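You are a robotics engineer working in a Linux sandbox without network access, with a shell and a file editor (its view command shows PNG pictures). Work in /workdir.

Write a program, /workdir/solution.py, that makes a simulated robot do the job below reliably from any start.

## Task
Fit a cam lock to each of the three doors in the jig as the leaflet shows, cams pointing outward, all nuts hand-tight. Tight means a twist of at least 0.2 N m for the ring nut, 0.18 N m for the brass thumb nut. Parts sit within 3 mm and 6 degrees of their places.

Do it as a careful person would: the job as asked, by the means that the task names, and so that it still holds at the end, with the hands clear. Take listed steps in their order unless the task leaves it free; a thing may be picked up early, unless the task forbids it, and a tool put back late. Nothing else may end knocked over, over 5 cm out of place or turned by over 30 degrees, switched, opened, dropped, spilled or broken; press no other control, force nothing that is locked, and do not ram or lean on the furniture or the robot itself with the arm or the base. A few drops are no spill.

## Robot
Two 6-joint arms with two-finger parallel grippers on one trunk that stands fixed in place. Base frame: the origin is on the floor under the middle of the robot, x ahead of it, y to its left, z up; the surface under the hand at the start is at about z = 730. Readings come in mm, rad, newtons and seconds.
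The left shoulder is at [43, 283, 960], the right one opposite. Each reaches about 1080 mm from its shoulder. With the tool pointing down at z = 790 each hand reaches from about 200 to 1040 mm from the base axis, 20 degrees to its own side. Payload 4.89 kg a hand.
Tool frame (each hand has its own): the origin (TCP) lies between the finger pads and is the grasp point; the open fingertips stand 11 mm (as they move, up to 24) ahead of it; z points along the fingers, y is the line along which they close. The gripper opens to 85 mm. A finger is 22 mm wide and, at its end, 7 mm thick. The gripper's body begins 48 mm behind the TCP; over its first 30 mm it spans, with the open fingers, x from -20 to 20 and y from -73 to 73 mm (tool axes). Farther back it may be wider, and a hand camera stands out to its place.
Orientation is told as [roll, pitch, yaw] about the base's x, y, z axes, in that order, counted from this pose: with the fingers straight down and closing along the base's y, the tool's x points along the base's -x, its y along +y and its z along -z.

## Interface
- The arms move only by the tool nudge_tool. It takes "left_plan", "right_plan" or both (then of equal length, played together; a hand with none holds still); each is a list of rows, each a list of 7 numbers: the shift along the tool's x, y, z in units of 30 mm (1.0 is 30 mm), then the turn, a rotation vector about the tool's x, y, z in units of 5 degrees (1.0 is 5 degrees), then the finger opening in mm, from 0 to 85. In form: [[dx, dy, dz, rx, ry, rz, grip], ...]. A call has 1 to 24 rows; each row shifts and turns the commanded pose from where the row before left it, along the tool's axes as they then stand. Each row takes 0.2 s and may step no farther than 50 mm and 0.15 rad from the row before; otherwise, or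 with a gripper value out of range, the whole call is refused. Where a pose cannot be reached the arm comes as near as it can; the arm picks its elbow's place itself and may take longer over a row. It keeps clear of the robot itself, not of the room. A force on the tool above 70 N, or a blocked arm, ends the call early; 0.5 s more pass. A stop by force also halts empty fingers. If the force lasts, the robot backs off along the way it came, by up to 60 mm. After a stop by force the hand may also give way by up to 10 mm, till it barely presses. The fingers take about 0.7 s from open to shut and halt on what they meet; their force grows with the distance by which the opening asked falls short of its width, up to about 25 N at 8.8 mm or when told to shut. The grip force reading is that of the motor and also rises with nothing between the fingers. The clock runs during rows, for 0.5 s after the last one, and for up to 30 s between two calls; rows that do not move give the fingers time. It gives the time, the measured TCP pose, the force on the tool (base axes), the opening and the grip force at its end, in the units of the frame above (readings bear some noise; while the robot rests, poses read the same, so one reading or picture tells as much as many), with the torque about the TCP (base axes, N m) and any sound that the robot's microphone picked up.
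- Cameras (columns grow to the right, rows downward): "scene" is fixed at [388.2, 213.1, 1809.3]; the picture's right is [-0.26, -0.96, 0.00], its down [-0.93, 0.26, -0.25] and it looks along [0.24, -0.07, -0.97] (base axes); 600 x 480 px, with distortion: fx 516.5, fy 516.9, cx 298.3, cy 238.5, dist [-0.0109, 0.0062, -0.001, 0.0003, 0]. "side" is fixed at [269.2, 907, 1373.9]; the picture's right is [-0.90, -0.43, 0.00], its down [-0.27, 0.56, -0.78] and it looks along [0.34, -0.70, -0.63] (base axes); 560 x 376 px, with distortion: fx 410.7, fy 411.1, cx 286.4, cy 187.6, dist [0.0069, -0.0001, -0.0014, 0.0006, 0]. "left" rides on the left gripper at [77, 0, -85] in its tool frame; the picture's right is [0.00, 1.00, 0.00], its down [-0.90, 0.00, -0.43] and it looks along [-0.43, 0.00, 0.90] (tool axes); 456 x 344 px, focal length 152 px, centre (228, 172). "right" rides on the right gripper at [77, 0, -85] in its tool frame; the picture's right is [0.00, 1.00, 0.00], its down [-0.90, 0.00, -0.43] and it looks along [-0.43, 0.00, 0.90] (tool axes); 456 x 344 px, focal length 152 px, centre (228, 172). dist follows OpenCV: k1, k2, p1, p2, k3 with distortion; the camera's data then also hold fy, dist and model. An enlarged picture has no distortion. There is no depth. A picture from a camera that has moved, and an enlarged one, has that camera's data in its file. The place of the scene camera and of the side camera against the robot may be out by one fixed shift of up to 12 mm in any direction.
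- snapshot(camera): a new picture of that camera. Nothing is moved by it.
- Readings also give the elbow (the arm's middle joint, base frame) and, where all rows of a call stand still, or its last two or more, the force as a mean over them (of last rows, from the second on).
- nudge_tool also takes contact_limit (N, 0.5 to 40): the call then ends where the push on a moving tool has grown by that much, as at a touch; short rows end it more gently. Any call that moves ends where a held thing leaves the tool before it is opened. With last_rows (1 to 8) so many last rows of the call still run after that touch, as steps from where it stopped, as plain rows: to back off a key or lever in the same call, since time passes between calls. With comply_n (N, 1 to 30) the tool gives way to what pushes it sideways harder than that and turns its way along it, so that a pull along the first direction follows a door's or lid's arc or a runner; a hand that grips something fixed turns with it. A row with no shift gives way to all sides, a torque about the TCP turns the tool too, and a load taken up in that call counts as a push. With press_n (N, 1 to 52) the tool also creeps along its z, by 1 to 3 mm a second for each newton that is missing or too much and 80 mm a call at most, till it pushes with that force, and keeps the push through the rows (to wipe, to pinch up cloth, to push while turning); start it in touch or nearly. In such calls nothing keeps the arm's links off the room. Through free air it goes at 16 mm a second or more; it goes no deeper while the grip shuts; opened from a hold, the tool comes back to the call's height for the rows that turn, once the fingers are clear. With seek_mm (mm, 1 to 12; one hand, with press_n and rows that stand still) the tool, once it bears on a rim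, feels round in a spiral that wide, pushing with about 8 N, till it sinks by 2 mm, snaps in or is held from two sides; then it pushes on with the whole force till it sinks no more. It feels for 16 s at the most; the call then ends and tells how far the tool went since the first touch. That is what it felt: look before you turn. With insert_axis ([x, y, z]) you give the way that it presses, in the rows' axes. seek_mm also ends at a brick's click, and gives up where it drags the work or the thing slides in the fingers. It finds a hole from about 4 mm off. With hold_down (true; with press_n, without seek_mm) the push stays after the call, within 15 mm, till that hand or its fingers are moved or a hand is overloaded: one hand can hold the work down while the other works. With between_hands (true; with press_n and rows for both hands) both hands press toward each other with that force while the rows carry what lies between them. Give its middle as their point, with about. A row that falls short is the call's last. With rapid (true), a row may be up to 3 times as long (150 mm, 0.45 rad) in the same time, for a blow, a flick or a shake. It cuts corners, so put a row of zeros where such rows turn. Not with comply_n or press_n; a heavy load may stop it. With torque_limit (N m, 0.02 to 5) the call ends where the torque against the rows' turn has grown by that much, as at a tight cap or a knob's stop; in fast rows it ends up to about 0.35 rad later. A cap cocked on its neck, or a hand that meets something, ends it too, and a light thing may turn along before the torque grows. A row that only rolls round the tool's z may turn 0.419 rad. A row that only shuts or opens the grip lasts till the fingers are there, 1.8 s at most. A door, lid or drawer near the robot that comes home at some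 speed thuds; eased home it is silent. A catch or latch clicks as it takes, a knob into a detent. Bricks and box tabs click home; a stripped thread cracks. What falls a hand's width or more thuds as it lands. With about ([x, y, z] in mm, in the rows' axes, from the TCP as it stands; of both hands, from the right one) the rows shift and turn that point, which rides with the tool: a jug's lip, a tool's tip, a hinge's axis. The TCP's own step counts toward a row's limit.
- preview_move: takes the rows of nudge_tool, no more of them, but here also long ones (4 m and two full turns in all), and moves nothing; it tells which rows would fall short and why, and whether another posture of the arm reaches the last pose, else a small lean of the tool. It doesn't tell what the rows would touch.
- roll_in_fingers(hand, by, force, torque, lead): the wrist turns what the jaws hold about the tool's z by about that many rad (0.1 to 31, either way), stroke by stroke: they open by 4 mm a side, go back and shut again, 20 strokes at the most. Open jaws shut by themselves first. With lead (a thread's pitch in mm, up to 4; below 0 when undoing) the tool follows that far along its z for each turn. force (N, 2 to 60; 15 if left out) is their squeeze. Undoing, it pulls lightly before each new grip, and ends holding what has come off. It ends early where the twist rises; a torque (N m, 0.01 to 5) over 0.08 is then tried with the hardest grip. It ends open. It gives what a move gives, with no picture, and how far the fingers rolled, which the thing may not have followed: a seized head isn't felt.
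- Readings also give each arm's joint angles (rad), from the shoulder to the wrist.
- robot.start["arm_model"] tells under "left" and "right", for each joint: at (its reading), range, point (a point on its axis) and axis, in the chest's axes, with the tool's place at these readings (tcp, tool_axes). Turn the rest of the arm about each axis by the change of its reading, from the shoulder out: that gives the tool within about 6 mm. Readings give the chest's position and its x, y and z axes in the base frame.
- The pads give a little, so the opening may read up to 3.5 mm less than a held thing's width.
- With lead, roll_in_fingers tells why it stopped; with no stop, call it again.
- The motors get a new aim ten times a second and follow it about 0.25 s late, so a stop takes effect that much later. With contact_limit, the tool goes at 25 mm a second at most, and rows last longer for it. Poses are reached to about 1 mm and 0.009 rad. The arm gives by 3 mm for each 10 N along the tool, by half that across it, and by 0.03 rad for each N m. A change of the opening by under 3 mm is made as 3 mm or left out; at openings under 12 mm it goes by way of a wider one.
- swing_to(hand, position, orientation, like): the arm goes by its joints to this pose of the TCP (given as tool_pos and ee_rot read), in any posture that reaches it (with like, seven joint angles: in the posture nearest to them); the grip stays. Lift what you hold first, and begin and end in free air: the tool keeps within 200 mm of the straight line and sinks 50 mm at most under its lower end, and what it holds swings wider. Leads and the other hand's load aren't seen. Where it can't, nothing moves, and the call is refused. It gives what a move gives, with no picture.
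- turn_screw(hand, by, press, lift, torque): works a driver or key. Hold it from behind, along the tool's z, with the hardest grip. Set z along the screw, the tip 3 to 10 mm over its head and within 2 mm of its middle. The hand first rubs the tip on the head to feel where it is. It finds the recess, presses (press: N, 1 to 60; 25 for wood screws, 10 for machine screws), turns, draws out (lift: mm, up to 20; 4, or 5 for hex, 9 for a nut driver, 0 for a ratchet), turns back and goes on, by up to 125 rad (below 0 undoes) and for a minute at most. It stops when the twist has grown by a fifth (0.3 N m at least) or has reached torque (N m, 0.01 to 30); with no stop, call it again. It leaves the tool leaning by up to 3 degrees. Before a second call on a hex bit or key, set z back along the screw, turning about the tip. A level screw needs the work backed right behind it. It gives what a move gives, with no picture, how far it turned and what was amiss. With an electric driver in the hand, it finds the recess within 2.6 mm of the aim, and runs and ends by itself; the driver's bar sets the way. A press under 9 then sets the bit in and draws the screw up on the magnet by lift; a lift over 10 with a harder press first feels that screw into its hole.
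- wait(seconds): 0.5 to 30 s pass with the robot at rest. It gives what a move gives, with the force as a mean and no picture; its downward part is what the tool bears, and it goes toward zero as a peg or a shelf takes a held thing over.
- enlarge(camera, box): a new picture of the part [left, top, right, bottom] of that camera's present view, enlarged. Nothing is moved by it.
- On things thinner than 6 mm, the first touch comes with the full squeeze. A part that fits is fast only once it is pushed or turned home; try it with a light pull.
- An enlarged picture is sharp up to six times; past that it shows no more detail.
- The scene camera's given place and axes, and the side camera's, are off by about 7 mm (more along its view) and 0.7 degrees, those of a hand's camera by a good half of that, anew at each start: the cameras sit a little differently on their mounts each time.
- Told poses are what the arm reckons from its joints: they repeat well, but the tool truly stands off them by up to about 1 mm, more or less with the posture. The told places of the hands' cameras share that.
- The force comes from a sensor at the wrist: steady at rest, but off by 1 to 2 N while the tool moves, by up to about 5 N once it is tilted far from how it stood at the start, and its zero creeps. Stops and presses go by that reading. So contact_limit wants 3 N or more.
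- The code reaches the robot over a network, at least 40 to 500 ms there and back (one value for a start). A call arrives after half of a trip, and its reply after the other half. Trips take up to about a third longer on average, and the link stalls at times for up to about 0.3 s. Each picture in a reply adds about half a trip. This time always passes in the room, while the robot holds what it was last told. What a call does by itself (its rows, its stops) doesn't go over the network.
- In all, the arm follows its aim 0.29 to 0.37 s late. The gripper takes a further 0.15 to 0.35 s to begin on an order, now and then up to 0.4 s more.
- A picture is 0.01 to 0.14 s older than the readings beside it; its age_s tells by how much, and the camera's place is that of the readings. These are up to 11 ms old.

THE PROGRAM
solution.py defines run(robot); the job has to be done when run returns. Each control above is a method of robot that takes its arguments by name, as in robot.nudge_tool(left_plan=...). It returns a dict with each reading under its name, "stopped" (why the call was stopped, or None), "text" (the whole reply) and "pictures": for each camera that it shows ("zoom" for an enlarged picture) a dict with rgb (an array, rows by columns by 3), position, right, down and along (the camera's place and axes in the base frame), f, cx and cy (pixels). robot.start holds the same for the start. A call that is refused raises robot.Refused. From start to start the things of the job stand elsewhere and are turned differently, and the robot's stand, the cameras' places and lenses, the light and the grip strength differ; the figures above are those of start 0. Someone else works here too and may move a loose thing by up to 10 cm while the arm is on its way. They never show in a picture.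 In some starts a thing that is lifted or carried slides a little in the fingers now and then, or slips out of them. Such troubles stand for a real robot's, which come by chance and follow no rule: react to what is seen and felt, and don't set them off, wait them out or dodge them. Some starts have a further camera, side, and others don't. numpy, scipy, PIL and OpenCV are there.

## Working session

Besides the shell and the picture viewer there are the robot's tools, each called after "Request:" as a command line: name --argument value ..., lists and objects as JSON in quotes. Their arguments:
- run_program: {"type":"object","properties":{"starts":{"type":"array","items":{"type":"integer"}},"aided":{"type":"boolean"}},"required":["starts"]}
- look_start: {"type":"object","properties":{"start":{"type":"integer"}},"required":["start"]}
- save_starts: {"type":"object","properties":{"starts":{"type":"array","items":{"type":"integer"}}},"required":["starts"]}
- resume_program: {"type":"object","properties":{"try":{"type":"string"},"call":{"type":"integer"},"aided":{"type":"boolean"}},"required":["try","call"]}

Start 0 reads:
clock: 0.0
left_tool_pos: [512.2, 228.4, 1069.9]
left_ee_rot: [0.0, 0.0, 0.0]
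left_wrist_force: [0.0, 0.0, 0.0]
left_ft_torque: [0.0, 0.0, 0.0]
left_gripper_width: 85.3
left_grasp_force: 0.1
left_joint angles: [0.124, -0.03, 0.0, 1.787, 1.758, 1.571, 0.124]
left_elbow: [47.3, 415.0, 1385.1]
right_tool_pos: [681.6, -280.9, 1014.3]
right_ee_rot: [0.0, -0.002, 0.0]
right_wrist_force: [0.0, 0.0, 0.0]
right_ft_torque: [0.0, 0.0, 0.0]
right_gripper_width: 85.3
right_grasp_force: 0.0
right_joint angles: [0.009, 0.347, 0.0, 1.491, 1.84, 1.571, 0.007]
right_elbow: [204.2, -412.1, 1360.0]
chest position: [0.1, -0.0, 960.0]
chest axes: [[1.0, 0.0, 0.0], [0.0, 1.0, 0.0], [0.0, 0.0, 1.0]]
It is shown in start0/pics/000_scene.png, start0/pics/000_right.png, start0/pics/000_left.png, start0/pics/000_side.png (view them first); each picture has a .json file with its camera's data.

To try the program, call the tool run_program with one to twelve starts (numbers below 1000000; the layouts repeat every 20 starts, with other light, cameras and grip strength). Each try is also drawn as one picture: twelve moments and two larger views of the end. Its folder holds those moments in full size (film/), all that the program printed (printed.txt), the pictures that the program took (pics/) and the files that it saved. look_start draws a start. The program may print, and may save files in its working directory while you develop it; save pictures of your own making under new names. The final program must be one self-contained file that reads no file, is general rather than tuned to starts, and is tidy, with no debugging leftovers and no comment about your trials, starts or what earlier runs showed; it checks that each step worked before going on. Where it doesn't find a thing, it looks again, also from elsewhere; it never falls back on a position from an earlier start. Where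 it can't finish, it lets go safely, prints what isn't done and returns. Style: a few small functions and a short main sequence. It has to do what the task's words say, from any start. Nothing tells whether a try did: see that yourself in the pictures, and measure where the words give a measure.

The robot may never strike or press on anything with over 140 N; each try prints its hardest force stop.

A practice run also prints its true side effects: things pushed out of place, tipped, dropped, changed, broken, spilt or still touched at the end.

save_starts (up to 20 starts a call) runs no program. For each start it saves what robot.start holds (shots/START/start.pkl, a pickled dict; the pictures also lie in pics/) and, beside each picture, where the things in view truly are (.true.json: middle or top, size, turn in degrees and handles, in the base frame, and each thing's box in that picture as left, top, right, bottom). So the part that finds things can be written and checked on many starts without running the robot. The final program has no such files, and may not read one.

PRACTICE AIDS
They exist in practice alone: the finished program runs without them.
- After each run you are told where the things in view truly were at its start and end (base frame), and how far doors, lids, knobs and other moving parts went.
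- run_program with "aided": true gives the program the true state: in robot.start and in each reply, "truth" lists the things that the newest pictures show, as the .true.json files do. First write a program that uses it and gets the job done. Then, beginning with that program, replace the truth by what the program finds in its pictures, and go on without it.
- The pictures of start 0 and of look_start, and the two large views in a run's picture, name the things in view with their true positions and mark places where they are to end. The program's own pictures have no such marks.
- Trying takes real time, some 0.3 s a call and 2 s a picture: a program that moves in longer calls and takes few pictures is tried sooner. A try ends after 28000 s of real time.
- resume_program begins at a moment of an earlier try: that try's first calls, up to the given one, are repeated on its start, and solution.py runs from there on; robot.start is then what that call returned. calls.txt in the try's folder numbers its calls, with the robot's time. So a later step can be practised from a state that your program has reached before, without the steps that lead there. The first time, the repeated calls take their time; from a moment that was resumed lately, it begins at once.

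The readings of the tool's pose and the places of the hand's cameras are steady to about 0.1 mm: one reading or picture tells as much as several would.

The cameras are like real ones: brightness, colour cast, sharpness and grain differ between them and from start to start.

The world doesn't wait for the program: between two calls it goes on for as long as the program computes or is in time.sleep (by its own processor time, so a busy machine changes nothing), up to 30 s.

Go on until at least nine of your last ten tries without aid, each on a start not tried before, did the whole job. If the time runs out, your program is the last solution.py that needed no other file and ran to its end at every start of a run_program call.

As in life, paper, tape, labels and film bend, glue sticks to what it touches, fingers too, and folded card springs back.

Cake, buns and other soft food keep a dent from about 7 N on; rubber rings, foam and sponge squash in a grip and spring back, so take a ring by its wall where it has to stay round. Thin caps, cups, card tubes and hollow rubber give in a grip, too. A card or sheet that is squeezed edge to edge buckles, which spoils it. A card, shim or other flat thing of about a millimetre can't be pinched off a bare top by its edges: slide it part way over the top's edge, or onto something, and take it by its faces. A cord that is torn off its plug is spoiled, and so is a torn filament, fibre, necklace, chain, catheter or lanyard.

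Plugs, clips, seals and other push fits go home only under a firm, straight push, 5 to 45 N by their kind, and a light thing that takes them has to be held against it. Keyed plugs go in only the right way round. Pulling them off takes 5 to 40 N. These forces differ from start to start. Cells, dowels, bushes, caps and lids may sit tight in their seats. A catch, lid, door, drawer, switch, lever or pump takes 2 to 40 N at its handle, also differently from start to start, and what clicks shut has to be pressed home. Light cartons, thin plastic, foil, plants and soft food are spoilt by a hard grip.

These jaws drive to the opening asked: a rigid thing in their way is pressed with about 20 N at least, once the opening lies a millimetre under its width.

```bash
cd /workdir; ls -laR . | head -50; for f in start0/pics/*.json; do echo $f; cat $f; echo; done; nproc; free -g; python3 -c "import cv2, scipy, numpy; print(cv2.__version__, scipy.__version__, numpy.__version__)"
```

```text
.:
total 16
drwxr-xr-x  4 agent agent 4096 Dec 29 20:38 .
drwxr-xr-x 22 root  root  4096 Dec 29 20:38 ..
drwxr-xr-x  2 agent agent 4096 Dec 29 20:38 pics
drwxr-xr-x  3 agent agent 4096 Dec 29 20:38 start0

./pics:
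total 8
drwxr-xr-x 2 agent agent 4096 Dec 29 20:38 .
drwxr-xr-x 4 agent agent 4096 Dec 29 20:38 ..

./start0:
total 12
drwxr-xr-x 3 agent agent 4096 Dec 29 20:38 .
drwxr-xr-x 4 agent agent 4096 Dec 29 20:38 ..
drwxr-xr-x 2 agent agent 4096 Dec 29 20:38 pics

./start0/pics:
total 1192
drwxr-xr-x 2 agent agent   4096 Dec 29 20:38 .
drwxr-xr-x 3 agent agent   4096 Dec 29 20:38 ..
-rw-r--r-- 1 agent agent    193 Jan  1  1970 000_left.json
-rw-r--r-- 1 agent agent 234214 Jan  1  1970 000_left.png
-rw-r--r-- 1 agent agent    191 Jan  1  1970 000_right.json
-rw-r--r-- 1 agent agent 219676 Jan  1  1970 000_right.png
-rw-r--r-- 1 agent agent    274 Jan  1  1970 000_scene.json
-rw-r--r-- 1 agent agent 415598 Jan  1  1970 000_scene.png
-rw-r--r-- 1 agent agent    274 Jan  1  1970 000_side.json
-rw-r--r-- 1 agent agent 319150 Jan  1  1970 000_side.png
start0/pics/000_left.json
{"position": [435.7, 229.0, 1154.7], "right": [-0.0017, 1.0, 0.0017], "down": [0.9027, 0.0009, 0.4303], "along": [0.4303, 0.0022, -0.9027], "f": 152.5, "cx": 228.0, "cy": 172.0, "age_s": 0.037}
start0/pics/000_right.json
{"position": [604.8, -280.5, 1098.5], "right": [-0.002, 1.0, 0.002], "down": [0.9021, 0.001, 0.4316], "along": [0.4316, 0.0026, -0.9021], "f": 152.5, "cx": 228.0, "cy": 172.0, "age_s": 0.046}
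start0/pics/000_scene.json
{"position": [388.2, 213.1, 1809.3], "right": [-0.264, -0.9645, 0.0], "down": [-0.9332, 0.2555, -0.2527], "along": [0.2438, -0.0667, -0.9675], "f": 516.5, "cx": 298.3, "cy": 238.5, "fy": 516.9, "dist": [-0.0109, 0.0062, -0.001, 0.0003, 0], "model": "radial", "age_s": 0.033}
start0/pics/000_side.json
{"position": [269.2, 907.0, 1373.9], "right": [-0.903, -0.4296, 0.0], "down": [-0.2688, 0.565, -0.7801], "along": [0.3351, -0.7044, -0.6257], "f": 410.7, "cx": 286.4, "cy": 187.6, "fy": 411.1, "dist": [0.0069, -0.0001, -0.0014, 0.0006, 0], "model": "radial", "age_s": 0.021}
2
               total        used        free      shared  buff/cache   available
Mem:               3           0           3           0           0           3
Swap:              0           0           0
4.12.0 1.16.1 2.3.5
```

View /workdir/start0/pics/000_scene.png

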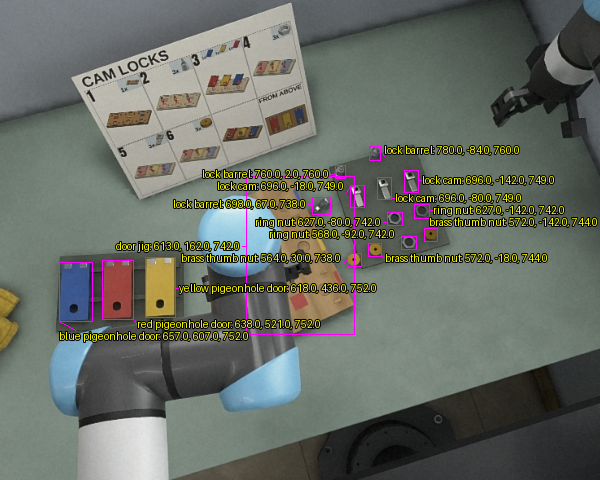

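View /workdir/start0/pics/000_right.png

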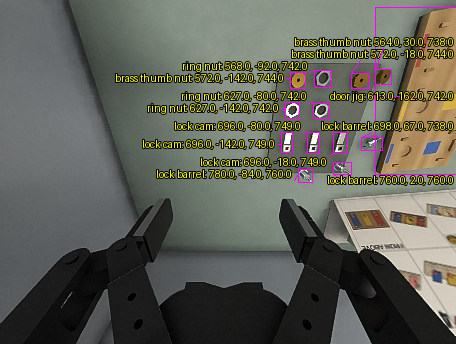

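View /workdir/start0/pics/000_left.png

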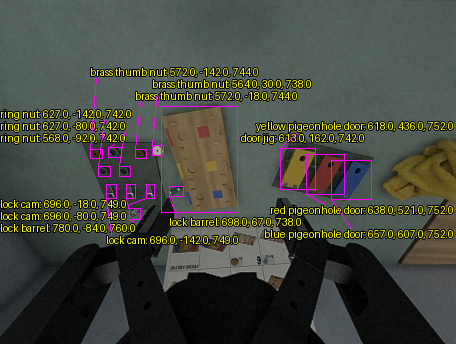

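View /workdir/start0/pics/000_side.png

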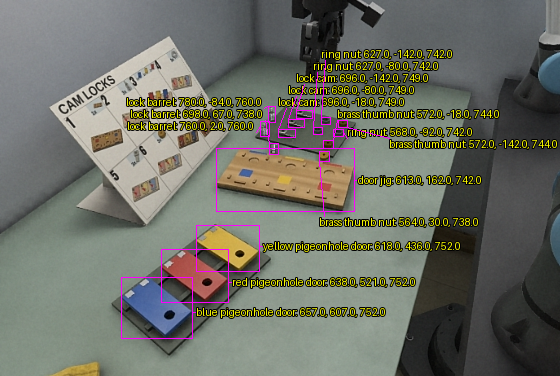

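Request:
save_starts --starts '[0,1,2,3,4,5,6,7,8,9,10,11,12,13,14,15,16,17,18,19]'

```text
shots/0: start.pkl, pics/000_scene.true.json, pics/000_right.true.json, pics/000_left.true.json, pics/000_side.true.json
shots/1: start.pkl, pics/000_scene.true.json, pics/000_right.true.json, pics/000_left.true.json, pics/000_side.true.json
shots/2: start.pkl, pics/000_scene.true.json, pics/000_right.true.json, pics/000_left.true.json, pics/000_side.true.json
shots/3: start.pkl, pics/000_scene.true.json, pics/000_right.true.json, pics/000_left.true.json, pics/000_side.true.json
shots/4: start.pkl, pics/000_scene.true.json, pics/000_right.true.json, pics/000_left.true.json, pics/000_side.true.json
shots/5: start.pkl, pics/000_scene.true.json, pics/000_right.true.json, pics/000_left.true.json, pics/000_side.true.json
shots/6: start.pkl, pics/000_scene.true.json, pics/000_right.true.json, pics/000_left.true.json, pics/000_side.true.json
shots/7: start.pkl, pics/000_scene.true.json, pics/000_right.true.json, pics/000_left.true.json, pics/000_side.true.json
shots/8: start.pkl, pics/000_scene.true.json, pics/000_right.true.json, pics/000_left.true.json, pics/000_side.true.json
shots/9: start.pkl, pics/000_scene.true.json, pics/000_right.true.json, pics/000_left.true.json, pics/000_side.true.json
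shots/10: start.pkl, pics/000_scene.true.json, pics/000_right.true.json, pics/000_left.true.json, pics/000_side.true.json
shots/11: start.pkl, pics/000_scene.true.json, pics/000_right.true.json, pics/000_left.true.json, pics/000_side.true.json
shots/12: start.pkl, pics/000_scene.true.json, pics/000_right.true.json, pics/000_left.true.json, pics/000_side.true.json
shots/13: start.pkl, pics/000_scene.true.json, pics/000_right.true.json, pics/000_left.true.json, pics/000_side.true.json
shots/14: start.pkl, pics/000_scene.true.json, pics/000_right.true.json, pics/000_left.true.json, pics/000_side.true.json
shots/15: start.pkl, pics/000_scene.true.json, pics/000_right.true.json, pics/000_left.true.json, pics/000_side.true.json
shots/16: start.pkl, pics/000_scene.true.json, pics/000_right.true.json, pics/000_left.true.json, pics/000_side.true.json
shots/17: start.pkl, pics/000_scene.true.json, pics/000_right.true.json, pics/000_left.true.json, pics/000_side.true.json
shots/18: start.pkl, pics/000_scene.true.json, pics/000_right.true.json, pics/000_left.true.json, pics/000_side.true.json
shots/19: start.pkl, pics/000_scene.true.json, pics/000_right.true.json, pics/000_left.true.json, pics/000_side.true.json
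```

```bash
cd /workdir; cat > solution.py <<'E'
import numpy as np, cv2, pickle
def save(name, p):
    cv2.imwrite(name, cv2.cvtColor(np.asarray(p['rgb']), cv2.COLOR_RGB2BGR))
def run(robot):
    s = robot.start
    print({k:(v if k not in ('pictures',) else list(v)) for k,v in s.items()})
    print([m for m in dir(robot) if not m.startswith('_')])
    for i,(cam,box) in enumerate([('scene',[70,0,320,200]),('scene',[75,60,175,140]),('scene',[135,45,235,125]),('scene',[195,20,295,100]),('scene',[100,125,200,205]),('scene',[160,100,260,180]),('scene',[225,75,325,155]),('scene',[305,135,465,275]),('scene',[45,240,195,340]),('side',[205,135,365,225]),('side',[110,215,280,360]),('side',[245,95,365,165]),('side',[20,30,220,230])]):
        r = robot.enlarge(camera=cam, box=box)
        if i==0: print({k:(v if k not in ('pictures',) else {a:{c:d for c,d in b.items() if c!='rgb'} for a,b in v.items()}) for k,v in r.items()})
        print(r['pictures']['zoom']['rgb'].shape)
E
```

```text
(no output)
```

Request:
run_program --starts '[0]' --aided true

```text
start 0: the program ran to its end; ended at 4 s after 13 calls; force stops 0; side effects: none; picture: runs/002_start0/film.png
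truly, at the start (base frame, mm): door jig middle [613.0, 162.0, 742.0], turned 9.0 degrees; lock barrel middle [698.0, 67.0, 738.0], turned -79.0 degrees; red pigeonhole door middle [638.0, 521.0, 752.0], turned -103.0 degrees; lock cam middle [696.0, -18.0, 749.0], turned -90.0 degrees; lock barrel middle [760.0, 2.0, 760.0], turned 132.0 degrees; yellow pigeonhole door middle [618.0, 436.0, 752.0], turned -103.0 degrees; lock cam middle [696.0, -80.0, 749.0], turned -90.0 degrees; lock barrel middle [780.0, -84.0, 760.0], turned 34.0 degrees; blue pigeonhole door middle [657.0, 607.0, 752.0], turned -103.0 degrees; lock cam middle [696.0, -142.0, 749.0], turned -90.0 degrees; ring nut middle [568.0, -92.0, 742.0], turned -70.0 degrees; brass thumb nut middle [572.0, -18.0, 744.0], turned -90.0 degrees; ring nut middle [627.0, -80.0, 742.0], turned -90.0 degrees; brass thumb nut middle [564.0, 30.0, 738.0], turned 11.0 degrees; ring nut middle [627.0, -142.0, 742.0], turned -90.0 degrees; brass thumb nut middle [572.0, -142.0, 744.0], turned -90.0 degrees
truly, at the end (base frame, mm): door jig middle [613.0, 162.0, 742.0], turned 9.0 degrees; lock barrel middle [698.0, 67.0, 738.0], turned -79.0 degrees; red pigeonhole door middle [638.0, 521.0, 752.0], turned -103.0 degrees; lock cam middle [696.0, -18.0, 749.0], turned -90.0 degrees; lock barrel middle [760.0, 2.0, 760.0], turned 132.0 degrees; yellow pigeonhole door middle [618.0, 436.0, 752.0], turned -103.0 degrees; lock cam middle [696.0, -80.0, 749.0], turned -90.0 degrees; lock barrel middle [780.0, -84.0, 760.0], turned 34.0 degrees; blue pigeonhole door middle [657.0, 607.0, 752.0], turned -103.0 degrees; lock cam middle [696.0, -142.0, 749.0], turned -90.0 degrees; ring nut middle [568.0, -92.0, 742.0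], turned -70.0 degrees; brass thumb nut middle [572.0, -18.0, 744.0], turned -90.0 degrees; ring nut middle [627.0, -80.0, 742.0], turned -90.0 degrees; brass thumb nut middle [564.0, 30.0, 738.0], turned 11.0 degrees; ring nut middle [627.0, -142.0, 742.0], turned -90.0 degrees; brass thumb nut middle [572.0, -142.0, 744.0], turned -90.0 degrees
44.0], 'yaw': -79.0, 'tilt': 100, 'foot_top_z': [722.0, 754.0]}, {'name': 'red pigeonhole door', 'centre': [638.0, 521.0, 752.0], 'size': [58.0, 120.0, 11.0], 'yaw': -103.0, 'tilt': 0, 'foot_top_z': [746.0, 757.0]}, {'name': 'lock cam', 'centre': [696.0, -18.0, 749.0], 'size': [20.0, 48.0, 8.0], 'yaw': -90.0, 'tilt': 0, 'foot_top_z': [745.0, 753.0]}, {'name': 'lock barrel', 'centre': [760.0, 2.0, 760.0], 'size': [23.0, 23.0, 44.0], 'yaw': 132.0, 'tilt': 0, 'foot_top_z': [738.0, 782.0]}, {'name': 'yellow pigeonhole door', 'centre': [618.0, 436.0, 752.0], 'size': [58.0, 120.0, 11.0], 'yaw': -103.0, 'tilt': 0, 'foot_top_z': [746.0, 757.0]}, {'name': 'lock cam', 'centre': [696.0, -80.0, 749.0], 'size': [20.0, 48.0, 8.0], 'yaw': -90.0, 'tilt': 0, 'foot_top_z': [745.0, 753.0]}, {'name': 'lock barrel', 'centre': [780.0, -84.0, 760.0], 'size': [23.0, 23.0, 44.0], 'yaw': 34.0, 'tilt': 0, 'foot_top_z': [738.0, 782.0]}, {'name': 'blue pigeonhole door', 'centre': [657.0, 607.0, 752.0], 'size': [58.0, 120.0, 11.0], 'yaw': -103.0, 'tilt': 0, 'foot_top_z': [746.0, 757.0]}, {'name': 'lock cam', 'centre': [696.0, -142.0, 749.0], 'size': [20.0, 48.0, 8.0], 'yaw': -90.0, 'tilt': 0, 'foot_top_z': [745.0, 753.0]}, {'name': 'ring nut', 'centre': [568.0, -92.0, 742.0], 'size': [26.0, 30.0, 9.0], 'yaw': -70.0, 'tilt': 0, 'foot_top_z': [738.0, 747.0]}, {'name': 'brass thumb nut', 'centre': [572.0, -18.0, 744.0], 'size': [26.0, 26.0, 12.0], 'yaw': -90.0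, 'tilt': 0, 'foot_top_z': [738.0, 750.0]}, {'name': 'ring nut', 'centre': [627.0, -80.0, 742.0], 'size': [26.0, 30.0, 9.0], 'yaw': -90.0, 'tilt': 0, 'foot_top_z': [738.0, 747.0]}, {'name': 'brass thumb nut', 'centre': [564.0, 30.0, 738.0], 'size': [26.0, 26.0, 12.0], 'yaw': 11.0, 'tilt': 18, 'foot_top_z': [727.0, 748.0]}, {'name': 'ring nut', 'centre': [627.0, -142.0, 742.0], 'size': [26.0, 30.0, 9.0], 'yaw': -90.0, 'tilt': 0, 'foot_top_z': [738.0, 747.0]}, {'name': 'brass thumb nut', 'centre': [572.0, -142.0, 744.0], 'size': [26.0, 26.0, 12.0], 'yaw': -90.0, 'tilt': 0, 'foot_top_z': [738.0, 750.0]}], 'pictures': {'zoom': {'position': array([ 388.2,  213.1, 1809.3]), 'right': array([-0.264 , -0.9645,  0.    ]), 'down': array([-0.9332,  0.2555, -0.2527]), 'along': array([ 0.2438, -0.0667, -0.9675]), 'f': 1234.5, 'cx': 547.6, 'cy': 570.6, 'age_s': 0.02}}}
(479, 600, 3)
(479, 600, 3)
(479, 600, 3)
(479, 600, 3)
(479, 600, 3)
(479, 600, 3)
(479, 600, 3)
(479, 600, 3)
(479, 600, 3)
(375, 560, 3)
(375, 560, 3)
(375, 560, 3)
(375, 560, 3)
```

```bash
cd /workdir; ls -R runs | head -60; head -c 5000 runs/002_start0/printed.txt; cat runs/002_start0/calls.txt; cat shots/0/pics/000_scene.true.json | head -c 2000
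```

```text
runs:
002_start0

runs/002_start0:
calls.txt
film
film.png
pics
printed.txt
solution.py

runs/002_start0/film:
00_0s.png
01_0s.png
02_0s.png
03_0s.png
04_0s.png
05_0s.png
06_4s.png
07_4s.png
08_4s.png
09_4s.png
10_4s.png
11_4s.png

runs/002_start0/pics:
000_left.json
000_left.png
000_right.json
000_right.png
000_scene.json
000_scene.png
000_side.json
000_side.png
001_zoom.json
001_zoom.png
002_zoom.json
002_zoom.png
003_zoom.json
003_zoom.png
004_zoom.json
004_zoom.png
005_zoom.json
005_zoom.png
006_zoom.json
006_zoom.png
007_zoom.json
007_zoom.png
008_zoom.json
008_zoom.png
009_zoom.json
009_zoom.png
010_zoom.json
010_zoom.png
011_zoom.json
011_zoom.png
012_zoom.json
012_zoom.png
013_zoom.json
013_zoom.png
{'stopped': None, 'text': 'clock: 0.0\nleft_tool_pos: [512.2, 228.4, 1069.9]\nleft_ee_rot: [0.0, 0.0, 0.0]\nleft_wrist_force: [0.0, 0.0, 0.0]\nleft_ft_torque: [0.0, 0.0, 0.0]\nleft_gripper_width: 85.3\nleft_grasp_force: 0.1\nleft_joint angles: [0.124, -0.03, 0.0, 1.787, 1.758, 1.571, 0.124]\nleft_elbow: [47.3, 415.0, 1385.1]\nright_tool_pos: [681.6, -280.9, 1014.3]\nright_ee_rot: [0.0, -0.002, 0.0]\nright_wrist_force: [0.0, 0.0, 0.0]\nright_ft_torque: [0.0, 0.0, 0.0]\nright_gripper_width: 85.3\nright_grasp_force: 0.0\nright_joint angles: [0.009, 0.347, 0.0, 1.491, 1.84, 1.571, 0.007]\nright_elbow: [204.2, -412.1, 1360.0]\nchest position: [0.1, -0.0, 960.0]\nchest axes: [[1.0, 0.0, 0.0], [0.0, 1.0, 0.0], [0.0, 0.0, 1.0]]', 'clock': 0.0, 'left_tool_pos': [512.2, 228.4, 1069.9], 'left_ee_rot': [0.0, 0.0, 0.0], 'left_wrist_force': [0.0, 0.0, 0.0], 'left_ft_torque': [0.0, 0.0, 0.0], 'left_gripper_width': 85.3, 'left_grasp_force': 0.1, 'left_joint angles': [0.124, -0.03, 0.0, 1.787, 1.758, 1.571, 0.124], 'left_elbow': [47.3, 415.0, 1385.1], 'right_tool_pos': [681.6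, -280.9, 1014.3], 'right_ee_rot': [0.0, -0.002, 0.0], 'right_wrist_force': [0.0, 0.0, 0.0], 'right_ft_torque': [0.0, 0.0, 0.0], 'right_gripper_width': 85.3, 'right_grasp_force': 0.0, 'right_joint angles': [0.009, 0.347, 0.0, 1.491, 1.84, 1.571, 0.007], 'right_elbow': [204.2, -412.1, 1360.0], 'chest position': [0.1, -0.0, 960.0], 'chest axes': [[1.0, 0.0, 0.0], [0.0, 1.0, 0.0], [0.0, 0.0, 1.0]], 'truth': [{'name': 'door jig', 'centre': [613.0, 162.0, 742.0], 'size': [310.0, 156.0, 25.0], 'yaw': 9.0, 'tilt': 0, 'foot_top_z': [730.0, 755.0]}, {'name': 'lock barrel', 'centre': [698.0, 67.0, 738.0], 'size': [23.0, 23.0, 44.0], 'yaw': -79.0, 'tilt': 100, 'foot_top_z': [722.0, 754.0]}, {'name': 'red pigeonhole door', 'centre': [638.0, 521.0, 752.0], 'size': [58.0, 120.0, 11.0], 'yaw': -103.0, 'tilt': 0, 'foot_top_z': [746.0, 757.0]}, {'name': 'lock cam', 'centre': [696.0, -18.0, 749.0], 'size': [20.0, 48.0, 8.0], 'yaw': -90.0, 'tilt': 0, 'foot_top_z': [745.0, 753.0]}, {'name': 'lock barrel', 'centre': [760.0, 2.0, 760.0], 'size': [23.0, 23.0, 44.0], 'yaw': 132.0, 'tilt': 0, 'foot_top_z': [738.0, 782.0]}, {'name': 'yellow pigeonhole door', 'centre': [618.0, 436.0, 752.0], 'size': [58.0, 120.0, 11.0], 'yaw': -103.0, 'tilt': 0, 'foot_top_z': [746.0, 757.0]}, {'name': 'lock cam', 'centre': [696.0, -80.0, 749.0], 'size': [20.0, 48.0, 8.0], 'yaw': -90.0, 'tilt': 0, 'foot_top_z': [745.0, 753.0]}, {'name': 'lock barrel', 'centre': [780.0, -84.0, 760.0], 'size': [23.0, 23.0, 44.0], 'yaw': 34.0, 'tilt': 0, 'foot_top_z': [738.0, 782.0]}, {'name': 'blue pigeonhole door', 'centre': [657.0, 607.0, 752.0], 'size': [58.0, 120.0, 11.0], 'yaw': -103.0, 'tilt': 0, 'foot_top_z': [746.0, 757.0]}, {'name': 'lock cam', 'centre': [696.0, -142.0, 749.0], 'size': [20.0, 48.0, 8.0], 'yaw': -90.0, 'tilt':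 0, 'foot_top_z': [745.0, 753.0]}, {'name': 'ring nut', 'centre': [568.0, -92.0, 742.0], 'size': [26.0, 30.0, 9.0], 'yaw': -70.0, 'tilt': 0, 'foot_top_z': [738.0, 747.0]}, {'name': 'brass thumb nut', 'centre': [572.0, -18.0, 744.0], 'size': [26.0, 26.0, 12.0], 'yaw': -90.0, 'tilt': 0, 'foot_top_z': [738.0, 750.0]}, {'name': 'ring nut', 'centre': [627.0, -80.0, 742.0], 'size': [26.0, 30.0, 9.0], 'yaw': -90.0, 'tilt': 0, 'foot_top_z': [738.0, 747.0]}, {'name': 'brass thumb nut', 'centre': [564.0, 30.0, 738.0], 'size': [26.0, 26.0, 12.0], 'yaw': 11.0, 'tilt': 18, 'foot_top_z': [727.0, 748.0]}, {'name': 'ring nut', 'centre': [627.0, -142.0, 742.0], 'size': [26.0, 30.0, 9.0], 'yaw': -90.0, 'tilt': 0, 'foot_top_z': [738.0, 747.0]}, {'name': 'brass thumb nut', 'centre': [572.0, -142.0, 744.0], 'size': [26.0, 26.0, 12.0], 'yaw': -90.0, 'tilt': 0, 'foot_top_z': [738.0, 750.0]}], 'pictures': ['scene', 'right', 'left', 'side'], 'arm_model': {'left': {'at': [0.12427, -0.02985, 0.0, 1.78774, 1.75737, 1.57097, 0.12479], 'range': [[-2.96706, 2.96706], [-1.65806, 1.95477], [0.0, 0.0], [0.03491, 2.86234], [-1.15192, 4.76475], [-2.96706, 2.96706], [-3.05433, 3.05433]], 'point': [[60.0, 420.0, 0.0], [42.9, 283.1, 0.0], [42.9, 283.1, 0.0], [46.5, 414.6, 424.8], [428.7, 366.9, 351.9], [413.0, 240.9, 351.9], [512.1, 228.5, 251.9]], 'axis': [[0.0, 0.0, -1.0], [0.124, 0.9923, 0.0], [0.0, 0.0, 0.0], [0.124, 0.9923, 0.0], [-0.124, -0.9923, 0.0], [0.9923, -0.124, -0.0005], [0.0004, -0.0003, 1.0]], 'slides': [False, False, False, False, False, False, False], 'tcp': [512.1, 228.5, 109.8], 'tool_axes': [[-1.0, -0.0004, 0.0004], [-0.0004, 1.0, 0.0003], [-0.0004, 0.0003, -1.0]]}, 'right': {'at': [0.00785, 0.34662, 0.0, 1.49138, 1.83905, 1.5701, 0.00716], 'range': [[-2.96706, 2.96706], [-1.65806, 1.95477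], [0.0, 0.0], [0.03491, 2.86234], [-1.15192, 4.76475], [-2.96706, 2.96706], [-3.05433, 3.05433]], 'point': [[60.0, -420.0, 0.0], [58.9, -282.0, 0.0], [58.9, -282.0, 0.0], [204.3, -411.9, 399.7], [582.4, -408.9, 296.3], [581.4, -281.9, 296.3], [681.5, -281.0, 196.4]], 'axis': [[0.0, 0.0, 1.0], [-0.0079, 1.0, 0.0], [0.0,1 0.1 s enlarge
2 0.4 s enlarge
3 0.7 s enlarge
4 0.9 s enlarge
5 1.3 s enlarge
6 1.6 s enlarge
7 1.9 s enlarge
8 2.1 s enlarge
9 2.4 s enlarge
10 2.7 s enlarge
11 3.0 s enlarge
12 3.2 s enlarge
13 3.5 s enlarge
{"time_s": 0.0, "things": [{"name": "door jig", "centre": [613.0, 162.0, 742.0], "size": [310.0, 156.0, 25.0], "yaw": 9.0, "tilt": 0, "foot_top_z": [730.0, 755.0], "box": [246, 176, 354, 334]}, {"name": "lock barrel", "centre": [698.0, 67.0, 738.0], "size": [23.0, 23.0, 44.0], "yaw": -79.0, "tilt": 100, "foot_top_z": [722.0, 754.0], "box": [312, 197, 330, 214]}, {"name": "red pigeonhole door", "centre": [638.0, 521.0, 752.0], "size": [58.0, 120.0, 11.0], "yaw": -103.0, "tilt": 0, "foot_top_z": [746.0, 757.0], "box": [102, 260, 133, 319]}, {"name": "lock cam", "centre": [696.0, -18.0, 749.0], "size": [20.0, 48.0, 8.0], "yaw": -90.0, "tilt": 0, "foot_top_z": [745.0, 753.0], "box": [350, 185, 364, 207]}, {"name": "lock barrel", "centre": [760.0, 2.0, 760.0], "size": [23.0, 23.0, 44.0], "yaw": 132.0, "tilt": 0, "foot_top_z": [738.0, 782.0], "box": [335, 165, 345, 178]}, {"name": "yellow pigeonhole door", "centre": [618.0, 436.0, 752.0], "size": [58.0, 120.0, 11.0], "yaw": -103.0, "tilt": 0, "foot_top_z": [746.0, 757.0], "box": [145, 257, 175, 317]}, {"name": "lock cam", "centre": [696.0, -80.0, 749.0], "size": [20.0, 48.0, 8.0], "yaw": -90.0, "tilt": 0, "foot_top_z": [745.0, 753.0], "box": [377, 177, 391, 199]}, {"name": "lock barrel", "centre": [780.0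, -84.0, 760.0], "size": [23.0, 23.0, 44.0], "yaw": 34.0, "tilt": 0, "foot_top_z": [738.0, 782.0], "box": [369, 146, 380, 160]}, {"name": "blue pigeonhole door", "centre": [657.0, 607.0, 752.0], "size": [58.0, 120.0, 11.0], "yaw": -103.0, "tilt": 0, "foot_top_z": [746.0, 757.0], "box": [59, 262, 92, 321]}, {"name": "lock cam", "centre": [696.0, -142.0, 749.0], "size": [20.0, 48.0, 8.0], "yaw": -90.0, "tilt": 0, "foot_top_z": [745.0, 753.0], "box": [404, 170, 418, 192]}, {"name": "ring nut", "centre": [568.0, -92.0, 742.0], "size": [26.0, 30.0, 9.0], "yaw": -70.0, "tilt": 0, "foot_top_z": [738.0, 747.0], "box": [401, 236, 416, 249]}, {"name": "brass thumb nut", "centre": [572.0, -18.0, 744.0], "size": [26.0, 26.0, 12.0], "y
```

View /workdir/runs/002_start0/pics/001_zoom.png

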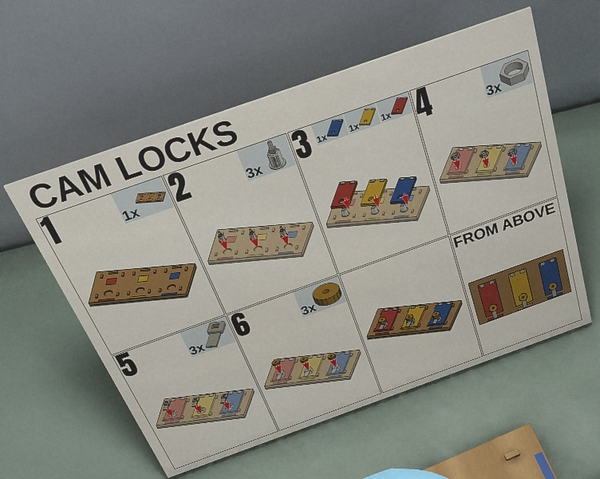

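```bash
cd /workdir; mkdir -p tmp; cat > mont.py <<'E'
import sys, cv2, numpy as np
# usage: mont.py out cols scale files...
out, cols, sc = sys.argv[1], int(sys.argv[2]), float(sys.argv[3])
ims=[cv2.imread(f) for f in sys.argv[4:]]
ims=[cv2.resize(i,None,fx=sc,fy=sc,interpolation=cv2.INTER_AREA if sc<1 else cv2.INTER_CUBIC) for i in ims]
h=max(i.shape[0] for i in ims); w=max(i.shape[1] for i in ims)
rows=(len(ims)+cols-1)//cols
M=np.zeros((rows*h,cols*w,3),np.uint8)
for k,i in enumerate(ims):
    r,c=divmod(k,cols); M[r*h:r*h+i.shape[0],c*w:c*w+i.shape[1]]=i
cv2.imwrite(out,M)
E
cd runs/002_start0/pics; python3 /workdir/mont.py /workdir/tmp/a.png 3 1 00[2-7]_zoom.png;  python3 /workdir/mont.py /workdir/tmp/b.png 3 1 00[8-9]_zoom.png 01?_zoom.png
```

```text
(no output)
```

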